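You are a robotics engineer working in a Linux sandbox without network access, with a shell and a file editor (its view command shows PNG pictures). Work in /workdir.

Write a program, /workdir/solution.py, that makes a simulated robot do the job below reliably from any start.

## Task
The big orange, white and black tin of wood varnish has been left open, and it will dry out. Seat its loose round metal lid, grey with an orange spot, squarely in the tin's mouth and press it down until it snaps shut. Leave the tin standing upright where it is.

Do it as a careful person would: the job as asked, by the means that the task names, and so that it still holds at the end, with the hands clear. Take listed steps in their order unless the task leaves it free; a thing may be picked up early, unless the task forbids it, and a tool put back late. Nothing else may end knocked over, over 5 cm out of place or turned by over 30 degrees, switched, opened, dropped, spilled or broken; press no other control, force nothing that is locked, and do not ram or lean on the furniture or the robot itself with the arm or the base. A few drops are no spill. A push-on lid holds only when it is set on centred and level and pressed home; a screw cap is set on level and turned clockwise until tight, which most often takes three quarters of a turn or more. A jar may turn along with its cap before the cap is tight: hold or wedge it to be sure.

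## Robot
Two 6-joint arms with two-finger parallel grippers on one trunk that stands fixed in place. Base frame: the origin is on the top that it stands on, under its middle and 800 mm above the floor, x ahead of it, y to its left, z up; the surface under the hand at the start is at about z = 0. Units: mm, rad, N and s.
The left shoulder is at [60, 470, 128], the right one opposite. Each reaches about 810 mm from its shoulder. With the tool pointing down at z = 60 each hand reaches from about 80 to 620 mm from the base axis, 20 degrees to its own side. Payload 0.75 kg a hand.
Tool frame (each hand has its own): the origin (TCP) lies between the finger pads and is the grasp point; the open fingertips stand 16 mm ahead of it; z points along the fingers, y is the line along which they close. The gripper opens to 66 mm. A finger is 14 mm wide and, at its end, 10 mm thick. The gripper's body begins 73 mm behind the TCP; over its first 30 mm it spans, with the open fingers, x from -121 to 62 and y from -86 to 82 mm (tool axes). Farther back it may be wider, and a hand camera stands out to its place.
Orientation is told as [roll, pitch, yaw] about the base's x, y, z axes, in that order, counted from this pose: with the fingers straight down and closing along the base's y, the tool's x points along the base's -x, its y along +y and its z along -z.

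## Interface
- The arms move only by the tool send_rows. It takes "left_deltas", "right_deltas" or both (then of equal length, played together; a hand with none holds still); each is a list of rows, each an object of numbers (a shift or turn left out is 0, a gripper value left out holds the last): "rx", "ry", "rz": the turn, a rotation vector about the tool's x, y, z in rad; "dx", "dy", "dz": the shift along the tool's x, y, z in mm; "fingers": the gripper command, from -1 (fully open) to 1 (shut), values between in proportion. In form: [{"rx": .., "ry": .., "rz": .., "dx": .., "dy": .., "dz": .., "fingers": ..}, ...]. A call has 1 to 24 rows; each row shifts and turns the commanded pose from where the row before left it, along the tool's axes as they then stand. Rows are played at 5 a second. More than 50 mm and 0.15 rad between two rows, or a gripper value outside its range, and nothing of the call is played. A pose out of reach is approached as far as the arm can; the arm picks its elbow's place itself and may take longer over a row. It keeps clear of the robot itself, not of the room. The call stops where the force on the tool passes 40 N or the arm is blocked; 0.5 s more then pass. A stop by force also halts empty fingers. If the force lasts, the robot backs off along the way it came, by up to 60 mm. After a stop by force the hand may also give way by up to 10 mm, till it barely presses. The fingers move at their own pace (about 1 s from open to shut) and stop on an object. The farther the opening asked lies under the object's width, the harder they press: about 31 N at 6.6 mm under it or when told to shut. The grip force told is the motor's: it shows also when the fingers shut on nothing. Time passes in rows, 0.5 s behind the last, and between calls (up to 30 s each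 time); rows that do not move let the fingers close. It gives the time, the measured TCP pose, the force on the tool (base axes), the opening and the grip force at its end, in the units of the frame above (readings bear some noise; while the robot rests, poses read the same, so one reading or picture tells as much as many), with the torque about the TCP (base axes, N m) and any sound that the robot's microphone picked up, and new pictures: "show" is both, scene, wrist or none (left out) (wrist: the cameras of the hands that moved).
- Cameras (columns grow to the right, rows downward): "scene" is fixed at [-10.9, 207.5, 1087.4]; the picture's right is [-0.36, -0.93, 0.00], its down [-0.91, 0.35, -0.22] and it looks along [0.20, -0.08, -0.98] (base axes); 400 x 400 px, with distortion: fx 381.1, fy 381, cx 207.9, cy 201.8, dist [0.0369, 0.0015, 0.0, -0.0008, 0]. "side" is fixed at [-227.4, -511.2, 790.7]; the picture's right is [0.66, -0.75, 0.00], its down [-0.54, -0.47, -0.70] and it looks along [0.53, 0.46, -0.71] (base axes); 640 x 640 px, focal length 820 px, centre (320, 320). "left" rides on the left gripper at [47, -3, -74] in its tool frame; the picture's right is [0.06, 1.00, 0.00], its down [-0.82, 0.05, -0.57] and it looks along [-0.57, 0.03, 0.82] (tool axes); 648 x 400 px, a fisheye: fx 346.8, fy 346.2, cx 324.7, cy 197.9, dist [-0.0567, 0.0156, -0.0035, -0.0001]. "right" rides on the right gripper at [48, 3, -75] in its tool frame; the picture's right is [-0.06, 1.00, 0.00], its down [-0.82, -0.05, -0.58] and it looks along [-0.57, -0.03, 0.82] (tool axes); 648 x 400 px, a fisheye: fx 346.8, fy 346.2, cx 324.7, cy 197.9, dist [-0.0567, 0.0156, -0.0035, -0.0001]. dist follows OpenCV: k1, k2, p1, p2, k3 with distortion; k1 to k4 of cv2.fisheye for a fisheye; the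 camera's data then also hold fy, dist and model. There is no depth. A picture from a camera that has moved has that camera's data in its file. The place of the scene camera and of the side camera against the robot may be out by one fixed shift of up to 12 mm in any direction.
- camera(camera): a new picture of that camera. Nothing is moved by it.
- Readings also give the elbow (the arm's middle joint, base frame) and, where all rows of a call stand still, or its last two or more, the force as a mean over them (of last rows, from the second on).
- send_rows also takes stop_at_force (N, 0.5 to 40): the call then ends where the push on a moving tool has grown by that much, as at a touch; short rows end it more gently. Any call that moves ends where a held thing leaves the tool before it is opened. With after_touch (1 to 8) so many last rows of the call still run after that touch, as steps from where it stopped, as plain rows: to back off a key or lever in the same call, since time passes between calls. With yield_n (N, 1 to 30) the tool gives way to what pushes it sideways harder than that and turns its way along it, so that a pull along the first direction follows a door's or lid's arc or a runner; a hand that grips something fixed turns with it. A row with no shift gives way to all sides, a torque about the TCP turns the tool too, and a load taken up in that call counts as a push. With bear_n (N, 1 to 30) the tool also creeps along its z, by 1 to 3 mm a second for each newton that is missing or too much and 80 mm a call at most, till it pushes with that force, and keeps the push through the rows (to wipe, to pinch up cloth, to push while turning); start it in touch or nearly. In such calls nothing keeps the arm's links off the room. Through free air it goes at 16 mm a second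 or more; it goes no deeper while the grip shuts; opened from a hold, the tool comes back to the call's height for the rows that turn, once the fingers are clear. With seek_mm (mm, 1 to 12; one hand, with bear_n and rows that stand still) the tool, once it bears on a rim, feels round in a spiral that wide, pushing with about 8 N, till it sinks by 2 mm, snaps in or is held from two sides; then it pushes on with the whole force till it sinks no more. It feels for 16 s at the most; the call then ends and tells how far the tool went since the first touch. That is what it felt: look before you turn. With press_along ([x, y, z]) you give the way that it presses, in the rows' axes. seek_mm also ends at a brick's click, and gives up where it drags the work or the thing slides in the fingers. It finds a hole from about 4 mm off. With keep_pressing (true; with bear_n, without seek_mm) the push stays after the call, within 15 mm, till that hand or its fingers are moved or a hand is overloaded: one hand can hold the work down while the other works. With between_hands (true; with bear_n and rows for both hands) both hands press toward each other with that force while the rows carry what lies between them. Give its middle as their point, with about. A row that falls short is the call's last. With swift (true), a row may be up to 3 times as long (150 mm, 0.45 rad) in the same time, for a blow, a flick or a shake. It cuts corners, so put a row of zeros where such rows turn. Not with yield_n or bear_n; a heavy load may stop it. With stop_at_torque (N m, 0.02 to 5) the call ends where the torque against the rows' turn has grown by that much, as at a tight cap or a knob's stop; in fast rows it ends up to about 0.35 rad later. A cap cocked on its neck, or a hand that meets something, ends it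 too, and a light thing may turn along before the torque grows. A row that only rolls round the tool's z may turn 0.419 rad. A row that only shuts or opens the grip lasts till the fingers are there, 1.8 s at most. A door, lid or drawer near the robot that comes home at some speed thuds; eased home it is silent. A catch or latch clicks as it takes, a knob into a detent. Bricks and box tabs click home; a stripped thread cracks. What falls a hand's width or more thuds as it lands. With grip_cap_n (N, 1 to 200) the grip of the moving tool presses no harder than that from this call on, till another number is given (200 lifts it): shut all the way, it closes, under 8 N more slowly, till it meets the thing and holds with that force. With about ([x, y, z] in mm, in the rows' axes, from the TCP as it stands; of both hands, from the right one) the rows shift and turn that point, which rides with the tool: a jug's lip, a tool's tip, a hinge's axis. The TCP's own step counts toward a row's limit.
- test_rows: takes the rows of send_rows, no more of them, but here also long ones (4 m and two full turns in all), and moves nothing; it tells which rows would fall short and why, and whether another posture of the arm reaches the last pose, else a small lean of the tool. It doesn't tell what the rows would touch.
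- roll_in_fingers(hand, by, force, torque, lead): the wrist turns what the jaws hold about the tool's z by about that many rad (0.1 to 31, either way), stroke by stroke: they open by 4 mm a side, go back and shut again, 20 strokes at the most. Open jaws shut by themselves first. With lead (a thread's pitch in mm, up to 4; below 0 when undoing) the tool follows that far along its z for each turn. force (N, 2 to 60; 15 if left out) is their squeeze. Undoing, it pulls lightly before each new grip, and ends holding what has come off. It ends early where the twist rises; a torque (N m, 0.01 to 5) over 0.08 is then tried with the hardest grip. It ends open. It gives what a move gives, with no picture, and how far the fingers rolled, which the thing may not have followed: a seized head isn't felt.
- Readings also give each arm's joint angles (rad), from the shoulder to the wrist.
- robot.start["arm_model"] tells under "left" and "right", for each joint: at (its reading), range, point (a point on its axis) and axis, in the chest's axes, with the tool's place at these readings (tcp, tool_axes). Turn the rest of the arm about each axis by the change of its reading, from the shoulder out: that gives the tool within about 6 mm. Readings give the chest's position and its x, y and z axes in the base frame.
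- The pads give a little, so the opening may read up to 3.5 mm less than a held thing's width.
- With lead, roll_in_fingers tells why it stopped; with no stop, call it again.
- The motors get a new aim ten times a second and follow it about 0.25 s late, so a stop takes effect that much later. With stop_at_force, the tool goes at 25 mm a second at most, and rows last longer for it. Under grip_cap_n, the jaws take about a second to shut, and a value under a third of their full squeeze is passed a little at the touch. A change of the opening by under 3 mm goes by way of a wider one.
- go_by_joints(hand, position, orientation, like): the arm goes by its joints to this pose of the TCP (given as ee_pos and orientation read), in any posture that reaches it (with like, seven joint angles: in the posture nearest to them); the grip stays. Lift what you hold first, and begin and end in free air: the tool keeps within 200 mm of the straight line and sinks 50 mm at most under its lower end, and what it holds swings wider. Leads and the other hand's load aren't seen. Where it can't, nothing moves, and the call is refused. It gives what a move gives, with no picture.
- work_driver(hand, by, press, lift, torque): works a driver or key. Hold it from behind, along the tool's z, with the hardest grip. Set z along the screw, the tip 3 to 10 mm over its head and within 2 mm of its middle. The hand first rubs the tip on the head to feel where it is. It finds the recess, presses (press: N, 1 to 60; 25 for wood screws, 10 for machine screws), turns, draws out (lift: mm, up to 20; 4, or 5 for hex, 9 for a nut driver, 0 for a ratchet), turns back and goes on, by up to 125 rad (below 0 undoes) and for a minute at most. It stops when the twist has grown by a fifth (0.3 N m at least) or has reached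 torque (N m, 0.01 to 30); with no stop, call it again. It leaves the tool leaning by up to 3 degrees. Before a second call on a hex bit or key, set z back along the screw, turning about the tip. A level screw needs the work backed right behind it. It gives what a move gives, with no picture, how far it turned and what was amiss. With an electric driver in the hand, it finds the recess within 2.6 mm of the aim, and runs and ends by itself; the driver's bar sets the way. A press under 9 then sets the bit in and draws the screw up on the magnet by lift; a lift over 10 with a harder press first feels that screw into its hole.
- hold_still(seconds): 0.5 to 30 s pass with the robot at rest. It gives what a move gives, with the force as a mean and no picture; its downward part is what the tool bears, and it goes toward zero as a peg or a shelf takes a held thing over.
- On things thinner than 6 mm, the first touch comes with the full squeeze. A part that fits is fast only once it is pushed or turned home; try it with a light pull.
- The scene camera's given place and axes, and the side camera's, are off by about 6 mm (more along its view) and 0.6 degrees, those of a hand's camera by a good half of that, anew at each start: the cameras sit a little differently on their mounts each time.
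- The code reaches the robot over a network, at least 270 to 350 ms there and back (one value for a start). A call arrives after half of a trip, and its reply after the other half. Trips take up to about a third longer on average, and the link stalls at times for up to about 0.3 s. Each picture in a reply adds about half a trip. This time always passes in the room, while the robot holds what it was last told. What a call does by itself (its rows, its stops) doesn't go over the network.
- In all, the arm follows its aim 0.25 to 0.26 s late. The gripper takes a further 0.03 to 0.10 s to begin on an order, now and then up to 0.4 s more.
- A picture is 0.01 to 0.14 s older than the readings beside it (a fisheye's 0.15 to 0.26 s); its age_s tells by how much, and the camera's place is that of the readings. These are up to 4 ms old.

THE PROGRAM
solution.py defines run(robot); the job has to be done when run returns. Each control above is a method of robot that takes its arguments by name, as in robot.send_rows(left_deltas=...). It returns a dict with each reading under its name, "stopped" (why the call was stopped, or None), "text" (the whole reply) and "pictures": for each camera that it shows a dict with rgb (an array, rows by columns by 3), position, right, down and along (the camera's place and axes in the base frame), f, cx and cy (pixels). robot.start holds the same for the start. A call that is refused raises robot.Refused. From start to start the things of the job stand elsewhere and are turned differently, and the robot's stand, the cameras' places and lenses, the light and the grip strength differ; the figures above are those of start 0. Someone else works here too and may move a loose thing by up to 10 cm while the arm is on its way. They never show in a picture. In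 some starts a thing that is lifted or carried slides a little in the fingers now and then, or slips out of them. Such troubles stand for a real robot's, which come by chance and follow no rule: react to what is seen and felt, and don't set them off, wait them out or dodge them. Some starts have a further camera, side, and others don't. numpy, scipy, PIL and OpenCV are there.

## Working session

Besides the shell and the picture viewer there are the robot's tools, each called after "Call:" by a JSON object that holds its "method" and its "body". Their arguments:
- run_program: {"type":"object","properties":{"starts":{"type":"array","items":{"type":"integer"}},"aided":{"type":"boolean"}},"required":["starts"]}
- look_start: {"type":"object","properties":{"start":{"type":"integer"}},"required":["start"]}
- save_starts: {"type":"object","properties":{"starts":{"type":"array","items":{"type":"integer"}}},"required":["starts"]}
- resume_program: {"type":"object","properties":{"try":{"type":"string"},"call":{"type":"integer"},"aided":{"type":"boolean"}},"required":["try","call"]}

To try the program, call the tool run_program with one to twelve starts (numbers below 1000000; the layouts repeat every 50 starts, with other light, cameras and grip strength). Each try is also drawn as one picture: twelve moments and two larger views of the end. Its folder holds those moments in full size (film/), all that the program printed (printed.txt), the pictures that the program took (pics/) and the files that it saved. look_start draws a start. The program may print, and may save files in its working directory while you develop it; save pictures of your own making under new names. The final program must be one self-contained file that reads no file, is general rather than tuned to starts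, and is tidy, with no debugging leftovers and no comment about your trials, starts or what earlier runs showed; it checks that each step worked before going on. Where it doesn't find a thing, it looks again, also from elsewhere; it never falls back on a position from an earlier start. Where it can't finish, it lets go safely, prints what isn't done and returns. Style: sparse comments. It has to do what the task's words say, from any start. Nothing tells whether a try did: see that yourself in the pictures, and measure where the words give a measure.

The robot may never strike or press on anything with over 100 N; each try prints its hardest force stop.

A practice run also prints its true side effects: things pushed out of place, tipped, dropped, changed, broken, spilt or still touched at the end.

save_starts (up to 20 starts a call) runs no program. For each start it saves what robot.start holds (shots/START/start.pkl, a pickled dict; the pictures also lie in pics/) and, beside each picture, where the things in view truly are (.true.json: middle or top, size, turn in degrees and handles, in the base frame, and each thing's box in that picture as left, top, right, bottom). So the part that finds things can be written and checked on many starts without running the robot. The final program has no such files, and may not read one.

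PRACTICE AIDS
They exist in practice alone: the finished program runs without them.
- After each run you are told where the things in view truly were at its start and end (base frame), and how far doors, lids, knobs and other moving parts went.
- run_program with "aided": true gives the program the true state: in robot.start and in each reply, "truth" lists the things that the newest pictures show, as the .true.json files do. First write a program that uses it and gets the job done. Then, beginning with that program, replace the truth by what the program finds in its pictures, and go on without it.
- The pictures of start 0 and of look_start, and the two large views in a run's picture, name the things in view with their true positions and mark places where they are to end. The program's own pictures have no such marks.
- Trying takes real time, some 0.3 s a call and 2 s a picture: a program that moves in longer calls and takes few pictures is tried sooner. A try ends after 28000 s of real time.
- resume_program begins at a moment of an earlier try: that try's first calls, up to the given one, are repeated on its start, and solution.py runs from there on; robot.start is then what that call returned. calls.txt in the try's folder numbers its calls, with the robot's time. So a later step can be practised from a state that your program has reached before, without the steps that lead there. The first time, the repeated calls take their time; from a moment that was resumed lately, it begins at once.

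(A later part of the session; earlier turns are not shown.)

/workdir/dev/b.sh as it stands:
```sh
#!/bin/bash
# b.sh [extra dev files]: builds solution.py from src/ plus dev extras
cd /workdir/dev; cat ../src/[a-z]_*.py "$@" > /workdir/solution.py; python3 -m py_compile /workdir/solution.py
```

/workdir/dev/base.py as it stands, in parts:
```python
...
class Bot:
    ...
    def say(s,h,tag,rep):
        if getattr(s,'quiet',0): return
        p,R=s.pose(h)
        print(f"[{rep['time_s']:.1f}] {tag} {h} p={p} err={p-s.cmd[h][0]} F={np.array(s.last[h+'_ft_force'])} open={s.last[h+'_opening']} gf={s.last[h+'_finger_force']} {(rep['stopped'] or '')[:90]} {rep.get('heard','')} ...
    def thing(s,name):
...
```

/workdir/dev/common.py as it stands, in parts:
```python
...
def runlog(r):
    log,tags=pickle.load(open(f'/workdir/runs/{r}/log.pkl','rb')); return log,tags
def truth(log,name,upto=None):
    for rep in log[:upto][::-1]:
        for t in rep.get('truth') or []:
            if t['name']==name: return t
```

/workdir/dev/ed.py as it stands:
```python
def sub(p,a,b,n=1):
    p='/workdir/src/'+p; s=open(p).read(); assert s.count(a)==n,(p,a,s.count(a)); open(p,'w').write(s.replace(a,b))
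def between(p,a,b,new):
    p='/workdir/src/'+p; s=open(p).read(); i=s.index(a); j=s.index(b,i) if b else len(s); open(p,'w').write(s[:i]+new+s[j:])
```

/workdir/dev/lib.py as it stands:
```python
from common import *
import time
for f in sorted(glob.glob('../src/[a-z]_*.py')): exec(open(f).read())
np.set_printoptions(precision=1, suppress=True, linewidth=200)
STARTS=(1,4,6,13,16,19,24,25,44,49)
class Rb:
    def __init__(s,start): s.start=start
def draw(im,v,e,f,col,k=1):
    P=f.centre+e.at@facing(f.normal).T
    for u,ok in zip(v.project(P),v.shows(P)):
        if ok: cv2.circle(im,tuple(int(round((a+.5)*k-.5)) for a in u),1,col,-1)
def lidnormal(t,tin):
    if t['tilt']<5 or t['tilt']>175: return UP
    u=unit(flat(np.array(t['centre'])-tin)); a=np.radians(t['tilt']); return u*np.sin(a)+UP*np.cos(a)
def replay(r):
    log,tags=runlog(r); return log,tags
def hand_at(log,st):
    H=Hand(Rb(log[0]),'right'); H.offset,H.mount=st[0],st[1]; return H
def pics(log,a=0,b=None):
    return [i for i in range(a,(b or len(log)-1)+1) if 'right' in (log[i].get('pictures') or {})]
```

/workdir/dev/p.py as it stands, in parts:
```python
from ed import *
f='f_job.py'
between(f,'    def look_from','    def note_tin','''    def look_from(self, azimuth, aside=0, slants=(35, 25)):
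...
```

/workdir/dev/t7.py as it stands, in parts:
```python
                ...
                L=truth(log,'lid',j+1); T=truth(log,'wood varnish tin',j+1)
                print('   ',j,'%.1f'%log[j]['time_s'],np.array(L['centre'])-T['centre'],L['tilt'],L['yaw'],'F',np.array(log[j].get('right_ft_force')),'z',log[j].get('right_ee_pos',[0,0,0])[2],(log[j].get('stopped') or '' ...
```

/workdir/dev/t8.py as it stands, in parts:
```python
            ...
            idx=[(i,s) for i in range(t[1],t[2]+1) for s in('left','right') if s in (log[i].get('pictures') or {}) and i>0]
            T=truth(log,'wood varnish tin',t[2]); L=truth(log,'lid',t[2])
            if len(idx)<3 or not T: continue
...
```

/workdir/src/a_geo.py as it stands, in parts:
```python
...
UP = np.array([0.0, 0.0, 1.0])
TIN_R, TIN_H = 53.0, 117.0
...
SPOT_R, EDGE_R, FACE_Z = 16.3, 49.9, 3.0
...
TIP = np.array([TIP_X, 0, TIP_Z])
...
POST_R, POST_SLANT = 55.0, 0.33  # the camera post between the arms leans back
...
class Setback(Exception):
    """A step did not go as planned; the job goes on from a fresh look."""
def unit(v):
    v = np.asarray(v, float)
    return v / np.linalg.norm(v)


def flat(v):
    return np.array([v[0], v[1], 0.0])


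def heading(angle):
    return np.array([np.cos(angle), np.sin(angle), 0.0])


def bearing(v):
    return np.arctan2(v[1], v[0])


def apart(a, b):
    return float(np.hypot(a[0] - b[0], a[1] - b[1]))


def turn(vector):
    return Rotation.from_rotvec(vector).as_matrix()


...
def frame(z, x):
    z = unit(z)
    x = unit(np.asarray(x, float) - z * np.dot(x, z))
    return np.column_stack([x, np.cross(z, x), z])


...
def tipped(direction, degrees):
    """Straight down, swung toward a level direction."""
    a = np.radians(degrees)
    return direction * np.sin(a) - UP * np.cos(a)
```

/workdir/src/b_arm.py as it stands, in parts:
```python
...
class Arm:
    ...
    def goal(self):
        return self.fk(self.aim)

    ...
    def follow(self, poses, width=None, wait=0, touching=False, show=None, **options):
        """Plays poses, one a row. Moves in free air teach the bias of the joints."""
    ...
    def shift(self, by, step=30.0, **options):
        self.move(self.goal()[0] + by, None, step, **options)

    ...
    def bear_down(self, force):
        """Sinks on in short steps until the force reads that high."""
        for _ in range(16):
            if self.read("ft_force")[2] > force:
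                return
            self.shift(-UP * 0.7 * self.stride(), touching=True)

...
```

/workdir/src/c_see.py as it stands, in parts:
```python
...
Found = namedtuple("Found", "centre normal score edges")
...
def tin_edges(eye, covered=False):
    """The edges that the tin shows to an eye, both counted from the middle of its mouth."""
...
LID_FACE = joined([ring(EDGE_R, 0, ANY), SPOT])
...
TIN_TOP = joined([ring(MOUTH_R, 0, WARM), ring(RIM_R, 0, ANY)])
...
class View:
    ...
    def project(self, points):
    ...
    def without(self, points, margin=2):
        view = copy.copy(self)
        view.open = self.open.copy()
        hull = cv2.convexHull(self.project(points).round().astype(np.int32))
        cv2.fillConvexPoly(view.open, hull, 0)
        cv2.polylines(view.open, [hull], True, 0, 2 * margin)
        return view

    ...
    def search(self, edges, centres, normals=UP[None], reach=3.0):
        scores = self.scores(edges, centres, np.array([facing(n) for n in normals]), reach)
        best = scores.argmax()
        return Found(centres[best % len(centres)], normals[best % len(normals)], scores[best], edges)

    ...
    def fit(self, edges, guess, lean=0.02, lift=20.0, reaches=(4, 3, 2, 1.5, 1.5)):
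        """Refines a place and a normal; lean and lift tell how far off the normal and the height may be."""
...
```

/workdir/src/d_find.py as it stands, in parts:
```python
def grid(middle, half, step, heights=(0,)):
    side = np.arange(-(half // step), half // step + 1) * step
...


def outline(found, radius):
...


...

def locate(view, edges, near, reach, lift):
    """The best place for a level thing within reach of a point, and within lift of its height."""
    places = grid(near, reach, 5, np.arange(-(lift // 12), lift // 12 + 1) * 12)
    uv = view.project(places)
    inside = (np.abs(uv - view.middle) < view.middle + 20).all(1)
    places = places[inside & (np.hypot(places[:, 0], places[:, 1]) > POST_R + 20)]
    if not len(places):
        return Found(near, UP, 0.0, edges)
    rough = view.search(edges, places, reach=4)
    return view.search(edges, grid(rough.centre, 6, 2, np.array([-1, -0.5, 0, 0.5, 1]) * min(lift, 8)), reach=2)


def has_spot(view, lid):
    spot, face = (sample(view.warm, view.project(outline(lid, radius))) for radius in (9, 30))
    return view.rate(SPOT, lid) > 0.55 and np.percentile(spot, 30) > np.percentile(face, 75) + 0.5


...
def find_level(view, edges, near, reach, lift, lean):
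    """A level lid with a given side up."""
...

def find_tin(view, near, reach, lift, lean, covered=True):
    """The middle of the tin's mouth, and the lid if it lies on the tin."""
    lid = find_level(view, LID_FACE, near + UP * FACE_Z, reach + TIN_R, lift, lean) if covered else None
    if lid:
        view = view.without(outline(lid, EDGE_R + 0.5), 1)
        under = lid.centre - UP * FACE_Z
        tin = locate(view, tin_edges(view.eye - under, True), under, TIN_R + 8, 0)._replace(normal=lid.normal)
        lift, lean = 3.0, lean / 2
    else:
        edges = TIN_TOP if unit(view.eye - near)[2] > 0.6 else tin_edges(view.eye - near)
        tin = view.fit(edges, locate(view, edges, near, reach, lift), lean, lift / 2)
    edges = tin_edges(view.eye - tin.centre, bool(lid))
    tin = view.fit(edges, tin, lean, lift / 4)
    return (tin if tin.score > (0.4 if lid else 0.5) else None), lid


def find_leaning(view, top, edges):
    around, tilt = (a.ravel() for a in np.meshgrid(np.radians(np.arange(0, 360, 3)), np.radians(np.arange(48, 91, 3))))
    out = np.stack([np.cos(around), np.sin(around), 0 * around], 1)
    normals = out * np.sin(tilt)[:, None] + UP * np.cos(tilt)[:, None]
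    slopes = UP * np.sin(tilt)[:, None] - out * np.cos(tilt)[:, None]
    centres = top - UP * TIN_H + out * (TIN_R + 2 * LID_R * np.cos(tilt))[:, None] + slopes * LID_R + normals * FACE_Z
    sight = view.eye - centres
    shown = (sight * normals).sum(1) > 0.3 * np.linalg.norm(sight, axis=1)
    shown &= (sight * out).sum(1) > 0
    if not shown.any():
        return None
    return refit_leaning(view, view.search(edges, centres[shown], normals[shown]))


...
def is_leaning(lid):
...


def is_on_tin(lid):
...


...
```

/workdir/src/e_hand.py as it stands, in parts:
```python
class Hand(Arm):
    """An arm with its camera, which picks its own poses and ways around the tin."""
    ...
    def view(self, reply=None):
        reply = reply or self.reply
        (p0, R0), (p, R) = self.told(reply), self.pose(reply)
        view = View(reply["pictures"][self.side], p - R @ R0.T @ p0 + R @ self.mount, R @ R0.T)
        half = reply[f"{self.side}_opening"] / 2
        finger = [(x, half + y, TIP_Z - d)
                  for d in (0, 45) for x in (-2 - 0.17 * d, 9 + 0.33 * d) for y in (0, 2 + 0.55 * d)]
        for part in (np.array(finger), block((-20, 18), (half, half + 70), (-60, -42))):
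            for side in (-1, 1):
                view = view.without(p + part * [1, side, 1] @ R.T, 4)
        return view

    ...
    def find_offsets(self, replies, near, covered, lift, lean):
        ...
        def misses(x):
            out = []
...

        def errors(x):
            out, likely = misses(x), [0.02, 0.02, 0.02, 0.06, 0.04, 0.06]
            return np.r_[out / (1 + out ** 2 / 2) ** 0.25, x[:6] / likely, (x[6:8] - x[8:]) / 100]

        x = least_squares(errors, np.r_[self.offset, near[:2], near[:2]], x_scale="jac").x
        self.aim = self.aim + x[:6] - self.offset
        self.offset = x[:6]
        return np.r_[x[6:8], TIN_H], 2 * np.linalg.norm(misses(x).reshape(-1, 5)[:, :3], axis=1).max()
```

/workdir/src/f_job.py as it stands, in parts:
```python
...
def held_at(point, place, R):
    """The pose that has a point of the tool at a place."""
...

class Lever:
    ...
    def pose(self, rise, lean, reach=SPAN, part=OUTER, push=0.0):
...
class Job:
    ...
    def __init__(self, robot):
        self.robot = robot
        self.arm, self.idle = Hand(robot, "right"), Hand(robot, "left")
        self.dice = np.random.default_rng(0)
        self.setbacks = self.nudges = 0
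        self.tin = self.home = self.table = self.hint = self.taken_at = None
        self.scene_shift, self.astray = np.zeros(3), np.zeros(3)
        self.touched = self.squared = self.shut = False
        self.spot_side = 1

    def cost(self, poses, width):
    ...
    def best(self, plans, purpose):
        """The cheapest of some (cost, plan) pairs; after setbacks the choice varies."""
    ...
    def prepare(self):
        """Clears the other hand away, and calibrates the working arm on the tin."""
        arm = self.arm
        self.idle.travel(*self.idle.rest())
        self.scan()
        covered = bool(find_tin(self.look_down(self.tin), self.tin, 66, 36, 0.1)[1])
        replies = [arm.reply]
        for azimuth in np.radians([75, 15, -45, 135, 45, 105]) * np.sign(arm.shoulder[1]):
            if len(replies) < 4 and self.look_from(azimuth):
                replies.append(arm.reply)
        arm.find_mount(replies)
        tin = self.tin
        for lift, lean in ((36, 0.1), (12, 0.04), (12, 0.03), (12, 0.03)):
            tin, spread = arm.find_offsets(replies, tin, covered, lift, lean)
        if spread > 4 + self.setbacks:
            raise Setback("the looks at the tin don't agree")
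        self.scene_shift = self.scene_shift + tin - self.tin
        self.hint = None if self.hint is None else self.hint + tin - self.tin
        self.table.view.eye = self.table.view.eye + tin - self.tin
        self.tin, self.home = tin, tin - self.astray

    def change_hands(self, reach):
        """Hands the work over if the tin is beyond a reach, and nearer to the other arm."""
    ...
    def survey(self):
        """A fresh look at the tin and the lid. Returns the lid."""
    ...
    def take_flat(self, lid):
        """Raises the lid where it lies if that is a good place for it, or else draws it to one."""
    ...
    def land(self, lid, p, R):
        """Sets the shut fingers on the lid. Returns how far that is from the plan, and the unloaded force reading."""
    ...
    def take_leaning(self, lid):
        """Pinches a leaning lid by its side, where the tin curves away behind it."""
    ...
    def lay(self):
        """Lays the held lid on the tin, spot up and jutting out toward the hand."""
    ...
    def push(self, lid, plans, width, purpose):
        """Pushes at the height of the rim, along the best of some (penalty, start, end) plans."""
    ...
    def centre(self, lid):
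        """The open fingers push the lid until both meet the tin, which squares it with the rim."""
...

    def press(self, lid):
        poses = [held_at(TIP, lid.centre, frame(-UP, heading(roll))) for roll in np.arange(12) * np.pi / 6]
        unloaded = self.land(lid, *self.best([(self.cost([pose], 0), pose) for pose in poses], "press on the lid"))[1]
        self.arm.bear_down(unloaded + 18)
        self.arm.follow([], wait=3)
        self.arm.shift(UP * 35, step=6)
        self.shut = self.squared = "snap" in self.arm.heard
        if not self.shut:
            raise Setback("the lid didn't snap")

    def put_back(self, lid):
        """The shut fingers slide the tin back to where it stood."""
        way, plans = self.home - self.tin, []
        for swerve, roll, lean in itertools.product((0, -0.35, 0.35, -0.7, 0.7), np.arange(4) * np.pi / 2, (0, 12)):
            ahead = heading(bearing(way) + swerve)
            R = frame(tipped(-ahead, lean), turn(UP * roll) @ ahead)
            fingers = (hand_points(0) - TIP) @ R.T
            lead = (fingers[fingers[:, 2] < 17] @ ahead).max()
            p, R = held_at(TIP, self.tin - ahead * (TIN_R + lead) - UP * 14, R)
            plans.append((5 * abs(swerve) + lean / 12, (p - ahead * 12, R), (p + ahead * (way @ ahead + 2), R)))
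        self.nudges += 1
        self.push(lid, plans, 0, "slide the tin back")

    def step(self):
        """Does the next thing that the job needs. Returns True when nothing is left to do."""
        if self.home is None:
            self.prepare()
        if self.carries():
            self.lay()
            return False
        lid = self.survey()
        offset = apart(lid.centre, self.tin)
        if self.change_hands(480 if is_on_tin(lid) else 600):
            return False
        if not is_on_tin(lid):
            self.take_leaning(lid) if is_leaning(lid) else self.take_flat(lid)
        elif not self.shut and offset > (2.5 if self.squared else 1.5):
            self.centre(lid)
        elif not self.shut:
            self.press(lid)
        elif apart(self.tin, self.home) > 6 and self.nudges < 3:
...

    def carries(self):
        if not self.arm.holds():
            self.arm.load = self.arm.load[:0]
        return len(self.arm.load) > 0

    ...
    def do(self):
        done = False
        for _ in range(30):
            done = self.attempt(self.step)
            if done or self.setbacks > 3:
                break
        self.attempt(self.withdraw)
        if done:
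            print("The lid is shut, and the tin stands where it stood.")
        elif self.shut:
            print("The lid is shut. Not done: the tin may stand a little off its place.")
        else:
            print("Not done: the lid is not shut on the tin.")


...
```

```bash
cd /workdir/dev; cat > e1_.py <<'E'
from ed import *
between('d_find.py','def locate(','def has_spot','''def levels(lift):
    return np.arange(-(lift // 12), lift // 12 + 1) * 12


def locate(view, edges, near, reach, lift):
    """The best place for a level thing within reach of a point, and within lift of its height."""
    places = grid(near, reach, 5, levels(lift))
    uv = view.project(places)
    inside = (np.abs(uv - view.middle) < view.middle + 20).all(1)
    places = places[inside & (np.hypot(places[:, 0], places[:, 1]) > POST_R + 20)]
    if not len(places):
        return Found(near, UP, 0.0, edges)
    rough = view.search(edges, places, reach=4)
    return view.search(edges, grid(rough.centre, 6, 2, np.array([-1, -0.5, 0, 0.5, 1]) * min(lift, 8)), reach=2)


''')
between('d_find.py','def find_tin(','def find_leaning','''def find_tin(view, near, reach, lift, lean, covered=True):
    """The middle of the tin's mouth, and the lid if it lies on the tin."""
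    lid = find_level(view, LID_FACE, near + UP * FACE_Z, reach + TIN_R, lift, lean) if covered else None
    if lid:
        view = view.without(outline(lid, EDGE_R + 0.5), 1)
        under = lid.centre - UP * FACE_Z
        tins = [locate(view, tin_edges(view.eye - under, True), under, TIN_R + 8, 0)._replace(normal=lid.normal)]
        lift, lean = 3.0, lean / 2
    else:  # the varnish below the mouth has much the same outline, so each height gets its chance
        edges = TIN_TOP if unit(view.eye - near)[2] > 0.6 else tin_edges(view.eye - near)
        tins = [view.fit(edges, locate(view, edges, near + UP * level, reach, min(lift, 6)), lean, min(lift / 2, 6))
                for level in levels(lift)]
    tins = [view.fit(tin_edges(view.eye - tin.centre, bool(lid)), tin, lean, lift / 4) for tin in tins]
    tin = max(tins, key=lambda found: found.score)
    return (tin if tin.score > (0.4 if lid else 0.5) else None), lid


''')
sub('e_hand.py','''        return np.r_[x[6:8], TIN_H], 2 * np.linalg.norm(misses(x).reshape(-1, 5)[:, :3], axis=1).max()
''','''        spread = np.sort(2 * np.linalg.norm(misses(x).reshape(-1, 5)[:, :3], axis=1))
        return np.r_[x[6:8], TIN_H], spread[-1 - len(marks) // 4]
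''')
E
python3 e1_.py; rm e1_.py; python3 t8.py;  python3 pr.py 023_start36 0 1 2| grep -v "^   "
```

```text
('start18', 'right')  [ 3.1 -4.3] 1.3 | [ 3.3 -4.2] 1.3 | [ 3.3 -4.2] 1.3
('start44', 'right') cov [-1.7  2.2] 1.6 | [-1.5  2.3] 1.6 | [-1.5  2.1] 1.6
('start7', 'right')  [-5.6  1.2] 1.3 | [-5.6  1.1] 1.3 | [-5.7  1. ] 1.3
('start14', 'right')  [ 3.5 -1.7] 1.9 | [ 3.5 -1.7] 1.9 | [ 3.5 -1.8] 1.8
('start4', 'right')  [-6.6 -0.5] 1.1 | [-6.6 -0.5] 1.1 | [-6.7 -0.4] 1.1
('start22', 'right') cov [ 0.4 -1.3] 1.0 | [ 0.6 -1.3] 1.1 | [ 0.9 -1.2] 1.2
('start12', 'right')  [-7.1  1.2] 0.6 | [-7.   1.3] 0.7 | [-7.2  1.3] 0.6
('start24', 'right')  [ 1.8 -3.6] 0.7 | [ 1.7 -3.6] 0.7 | [ 1.8 -3.7] 0.7
('start25', 'right')  [-1.5  2.3] 1.5 | [-1.5  2.2] 1.5 | [-1.5  2.2] 1.6
('start37', 'right')  [ 9.8 -1. ] 0.6 | [ 9.5 -1.1] 0.6 | [ 9.7 -1.1] 0.6
('start5', 'right')  [-5.2 -0.1] 1.1 | [-5.6 -0.3] 1.1 | [-5.7 -0.3] 1.2
('start29', 'right')  [-6.   4.8] 1.7 | [-6.   4.9] 1.8 | [-6.1  4.9] 1.8
('start31', 'right')  [-6.1 -1.9] 1.3 | [-6.1 -1.9] 1.3 | [-6.1 -2. ] 1.3
('start35', 'right')  [ 2.9 -1.4] 1.2 | [ 3.1 -1.5] 1.2 | [ 3.1 -1.5] 1.2
('start35', 'left') cov [-7.5 -3.6] 1.5 | [-7.4 -3.6] 1.5 | [-7.4 -3.7] 1.4
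('start36', 'right')  [ 1.8 -2.6] 0.8 | [ 1.8 -2.6] 0.8 | [ 1.8 -2.6] 0.8
('start36', 'right')  [ 2.1 -2.5] 0.6 | [ 2.1 -2.5] 0.6 | [ 2.1 -2.5] 0.6
('start36', 'left') cov [9.7 4.3] 1.1 | [10.1  4.2] 1.2 | [9.8 4.3] 1.1
('start5', 'left') cov [-7.2 -3.3] 1.3 | [-7.5 -3.2] 1.3 | [-7.5 -3.2] 1.3
('start8', 'right') cov [-2.5  9.2] 1.4 | [-2.5  9.2] 1.2 | [-2.5  9. ] 1.2
217s
scene err [-11.    6.5  -0.2]
covered False False
right mount [-0.1 -0.9  4.2] tin err [ 1.9 -3.   0. ] spread 0.8 [ 0.  -0.4 -0.4 -0.2 -0.1  2.8]
right mount [-0.1 -0.9  4.2] tin err [ 1.8 -2.7  0. ] spread 0.8 [ 0.  -0.3 -0.4 -0.2 -0.2  2.7]
right mount [-0.1 -0.9  4.2] tin err [ 1.9 -2.6  0. ] spread 0.7 [ 0.  -0.3 -0.4 -0.2 -0.2  2.7]
right mount [-0.1 -0.9  4.2] tin err [ 1.8 -2.6  0. ] spread 0.8 [ 0.  -0.3 -0.4 -0.2 -0.2  2.7]
scene err [-11.    6.6  -0.2]
covered False False
right mount [ 0.  -0.9  3.9] tin err [ 1.8 -2.4  0. ] spread 0.7 [-0.  -0.4 -0.3 -0.1 -0.2  2.7]
right mount [ 0.  -0.9  3.9] tin err [ 2.  -2.6  0. ] spread 0.6 [-0.  -0.4 -0.4 -0.2 -0.2  2.8]
right mount [ 0.  -0.9  3.9] tin err [ 2.1 -2.6  0. ] spread 0.6 [-0.  -0.4 -0.4 -0.2 -0.2  2.8]
right mount [ 0.  -0.9  3.9] tin err [ 2.1 -2.5  0. ] spread 0.6 [-0.  -0.4 -0.4 -0.2 -0.2  2.9]
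scene err [-11.    6.5  -0.2]
covered False False
right mount [ 0.4 -0.4  4.5] tin err [ 2.  -1.6  0. ] spread 0.8 [-0.  -0.5 -0.2 -0.2 -0.4  2.9]
right mount [ 0.4 -0.4  4.5] tin err [ 1.8 -1.5  0. ] spread 0.7 [ 0.  -0.5 -0.2 -0.2 -0.5  2.8]
right mount [ 0.4 -0.4  4.5] tin err [ 1.9 -1.6  0. ] spread 0.7 [ 0.  -0.5 -0.2 -0.2 -0.5  2.8]
right mount [ 0.4 -0.4  4.5] tin err [ 1.8 -1.5  0. ] spread 0.7 [ 0.  -0.5 -0.2 -0.2 -0.5  2.8]
```

```bash
cd /workdir/dev; cat > tr.py <<'E'
from lib import *
import sys
# tr.py run stage [nth]: trace of a stage
r,stage=sys.argv[1:3]; log,tags=runlog(r)
for t in [t for t in tags if t[0]==stage][int(sys.argv[3]) if len(sys.argv)>3 else 0:][:1]:
    mv=lambda s: sum(np.abs(np.subtract(log[i][s+'_ee_pos'],log[t[1]-1].get(s+'_ee_pos',log[0][s+'_ee_pos']))).sum() for i in range(t[1],t[2]+1) if s+'_ee_pos' in log[i])
    S=max(('left','right'),key=mv)
    H=Hand(Rb(log[0]),S); H.offset,H.mount=t[3][0],t[3][1]; T0=np.array(truth(log,'wood varnish tin',t[1])['centre']); L0=np.array(truth(log,'lid',t[1])['centre'])
    T1=np.array(truth(log,'wood varnish tin',t[2]+1)['centre'])
    u=unit(flat(T0-L0)) if apart(T0,L0)>2.5 else unit(T1-T0) if apart(T0,T1)>3 else np.array([1.,0,0]); v=np.cross(UP,u); M=np.array([u,v,UP]); O=flat(T0)
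    print(S,'u',u,'tin',T0,'mine',t[3][2])
    for i in range(t[1],t[2]+1):
        rep=log[i]
        if 'right_ee_pos' not in rep: continue
        p,R=H.pose(rep); th={x['name']:x for x in rep.get('truth') or []}; L=th.get('lid'); T=th.get('wood varnish tin')
        print(i,'%.1f'%rep['time_s'],'tip',M@(p+R@TIP-flat(t[3][2])),'z',(M@R[:,2]*57.3)[:2],'x',(M@R[:,0])[:2],'op %.1f f %.0f'%(rep[S+'_opening'],rep[S+'_finger_force']),'F',M@rep[S+'_ft_force'],'| L',*((M@(L['centre']-O),L['tilt']) if L else ()),'T',*((M@(T['centre']-O),T.get('tilt')) if T else ()))
E
for a in "023_start36 put_back 0" "023_start36 put_back 1" "023_start35 put_back" "023_start37 put_back"; do python3 tr.py $a; done
```

```text
left u [ 0.3 -1.   0. ] tin [155.  95.  59.] mine [166.7  98.8 117. ]
102 332.2 tip [  0.7   2.  229.3] z [ 0.  -0.3] x [-0.  1.] op 0.0 f 20 F [-14.4  -1.2  -7.9] | L [  0.   0. 119.] 0 T [ 0.  0. 59.] 0
103 334.6 tip [-79.8  -2.4 152.9] z [ 0.3 -0.3] x [-0.  1.] op 0.0 f 19 F [11.7  1.   3.2] | L [  0.   0. 119.] 0 T [ 0.  0. 59.] 0
104 336.4 tip [-84.   -0.2 103.5] z [-0.1  0.1] x [-0.  1.] op 0.0 f 19 F [ 1.4 -0.8  6.1] | L [  0.   0. 119.] 0 T [ 0.  0. 59.] 0
105 339.7 tip [-52.3   1.7 104.2] z [-0.5 -0.1] x [-0.  1.] op 0.0 f 19 F [-17.3   0.1  -0.5] | L [ 10.4   0.  119. ] 0 T [10.4  0.  59. ] 0
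106 341.4 tip [-64.6   1.1 105.5] z [ 0.  -0.1] x [-0.  1.] op 0.0 f 18 F [13.6  0.6  1.3] | L [ 10.4   0.  119. ] 0 T [10.4  0.  59. ] 0
left u [1. 0. 0.] tin [158.  85.  59.] mine [169.6  88.5 117. ]
109 350.5 tip [  1.7   0.8 225.7] z [-0.4  0.2] x [1.  0.3] op 0.0 f 20 F [-4.9 14.  -8.8] | L [  0.   0. 119.] 0 T [ 0.  0. 59.] 0
110 352.8 tip [-26.6  76.4 152.3] z [-0.2 -0.2] x [1.  0.3] op 0.0 f 20 F [  4.7 -11.8   2.8] | L [  0.   0. 119.] 0 T [ 0.  0. 59.] 0
111 354.7 tip [-26.   77.5 102.6] z [-0.2  0.1] x [1.  0.3] op 0.0 f 19 F [ 0.7 -2.7  5.6] | L [  0.   0. 119.] 0 T [ 0.  0. 59.] 0
112 357.4 tip [-17.6  58.8 104.4] z [-0.2  0.8] x [1.  0.3] op 0.0 f 20 F [-4.3 13.  -4.5] | L [  0.  -1. 119.] 0 T [ 0. -1. 59.] 0
113 359.0 tip [-21.8  70.  106.8] z [ 0.1 -0.2] x [1.  0.3] op 0.0 f 20 F [  4.3 -12.2   1.6] | L [  0.  -2. 119.] 0 T [ 0. -2. 59.] 0
left u [ 0.5 -0.9  0. ] tin [121.  77.  59.] mine [110.   75.1 117. ]
107 359.4 tip [ -1.1  -0.7 227. ] z [-0.1  0.3] x [-1. -0.] op 0.0 f 18 F [ 2.6 -0.2  6. ] | L [  0.   0. 119.] 0 T [ 0.  0. 59.] 0
108 361.7 tip [-74.6  -0.3 150.6] z [0.2 0. ] x [-1. -0.] op 0.0 f 18 F [13.2 -5.8  2.4] | L [  0.   0. 119.] 0 T [ 0.  0. 59.] 0
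109 363.6 tip [-76.1   0.3 103.3] z [-0.   0.2] x [-1. -0.] op 0.0 f 18 F [ 1.2 -1.1  7.2] | L [  0.   0. 119.] 0 T [ 0.  0. 59.] 0
110 367.0 tip [-42.5   1.7 103.5] z [-0.5 -0.2] x [-1. -0.] op 0.0 f 17 F [-17.6   4.2  -3. ] | L [ 19.2  -0.  119. ] 0 T [19.2 -0.  59. ] 0
111 368.6 tip [-53.5   1.3 103.4] z [-0.   0.1] x [-1. -0.] op 0.0 f 18 F [14.3 -6.9  0.6] | L [ 19.2  -0.  119. ] 0 T [19.2 -0.  59. ] 0
right u [ 0.9 -0.3  0. ] tin [120. -32.  59.] mine [131.1 -31.7 117. ]
71 182.2 tip [ -2.9 -10.  233.8] z [-4.2  3.9] x [-0.1 -1. ] op 0.2 f 26 F [  2.6 -19.3 -11.3] | L [  0.   0. 119.] 0 T [ 0.  0. 59.] 0
72 186.3 tip [ -0.1   0.3 229.3] z [-12.    0.1] x [-1. -0.] op 0.2 f 26 F [ -0.3 -11.6  -4.8] | L [  0.   0. 119.] 0 T [ 0.  0. 59.] 0
73 188.6 tip [-74.3  -3.5 148.6] z [-11.6   0. ] x [-1. -0.] op 0.2 f 26 F [-0.1  4.2  6.7] | L [  0.   0. 119.] 0 T [ 0.  0. 59.] 0
74 190.4 tip [-77.6  -4.2 104.1] z [-12.   0.] x [-1. -0.] op 0.2 f 26 F [0.2 5.3 7.4] | L [  0.   0. 119.] 0 T [ 0.  0. 59.] 0
75 193.9 tip [-49.   -4.5 107.4] z [-12.7   0.1] x [-1. -0.] op 0.2 f 26 F [-8.2 17.   1.3] | L [ 18.7   0.9 119. ] 0 T [18.7  0.9 59. ] 0
76 195.7 tip [-54.9  -2.4 104.6] z [-11.8   0.1] x [-1. -0.] op 0.2 f 26 F [  4.3 -17.6  -2.9] | L [ 19.   0. 119.] 0 T [19.  0. 59.] 0
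```

```bash
cd /workdir/dev; cat > e1_.py <<'E'
from ed import *
f='f_job.py'
between(f,'    def press(self, lid):','    def carries(self):','''    def press(self, lid):
        """Presses the lid home. With no snap heard, wipes over it: the next look shows if it is still loose."""
        arm = self.arm
        poses = [held_at(TIP, lid.centre, frame(-UP, heading(roll))) for roll in np.arange(12) * np.pi / 6]
        arm.heard = ""
        unloaded = self.land(lid, *self.best([(self.cost([pose], 0), pose) for pose in poses], "press on the lid"))[1]
        arm.bear_down(unloaded + min(18 + 4 * self.presses, 28))
        arm.follow([], wait=3)
        self.presses += 1
        if "snap" not in arm.heard:
            start = arm.pose()[0]
            while apart(arm.pose()[0], start) < 10:
                if apart(arm.goal()[0], start) > 30:
                    raise Setback("the fingers are stuck on the lid")
                arm.shift(heading(0) * 6, step=2, touching=True)
        self.pressed = True
        arm.shift(UP * 35, step=6)

    def put_back(self, lid):
        """The shut fingers slide the tin back to where it stood."""
        way, plans = self.home - self.tin, []
        for swerve, roll, lean in itertools.product((0, -0.35, 0.35, -0.7, 0.7), np.arange(4) * np.pi / 2, (0, 12)):
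            ahead = heading(bearing(way) + swerve)
            R = frame(tipped(-ahead, lean), turn(UP * roll) @ ahead)
            p, R = held_at(TIP, self.tin - ahead * (TIN_R + 6 + lean / 4) - UP * 14, R)
            plans.append((5 * abs(swerve) + lean / 12, (p - ahead * 17, R), (p + ahead * (way @ ahead), R)))
        self.nudges += 1
        self.push(lid, plans, 0, "slide the tin back")

    def step(self):
        """Does the next thing that the job needs. Returns True when nothing is left to do."""
        if self.home is None:
            self.prepare()
        if self.carries():
            self.lay()
            return False
        lid = self.survey()
        offset = apart(lid.centre, self.tin)
        self.shut = self.pressed = self.pressed and is_on_tin(lid) and offset < 5
        if self.change_hands(480 if is_on_tin(lid) else 600):
            return False
        if not is_on_tin(lid):
            self.take_leaning(lid) if is_leaning(lid) else self.take_flat(lid)
        elif not self.shut and offset > (2.5 if self.squared else 1.5):
            self.centre(lid)
        elif not self.shut:
            self.press(lid)
        elif apart(self.tin, self.home) > 8 and self.nudges < 3:
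            self.put_back(lid)
        else:
            return True
        return False

''')
sub(f,'self.setbacks = self.nudges = 0','self.setbacks = self.presses = self.nudges = 0')
sub(f,'self.touched = self.squared = self.shut = False','self.touched = self.squared = self.pressed = self.shut = False')
sub(f,'((36, 0.1), (12, 0.04), (12, 0.03), (12, 0.03))','((36, 0.1), (12, 0.04), (12, 0.03))')
E
python3 e1_.py; rm e1_.py; ./b.sh spy.py; grep -n "heard" ../src/*.py
```

```text
../src/b_arm.py:41:        self.heard = ""
../src/b_arm.py:129:            self.heard += str(self.reply.get("heard") or "")
../src/f_job.py:409:        """Presses the lid home. With no snap heard, wipes over it: the next look shows if it is still loose."""
../src/f_job.py:412:        arm.heard = ""
../src/f_job.py:417:        if "snap" not in arm.heard:
```

```bash
cd /workdir/dev; python3 - <<'E'
from ed import *
sub('f_job.py','self.setbacks > 3','self.setbacks > 7')
E
./b.sh spy.py
```

```text
(no output)
```

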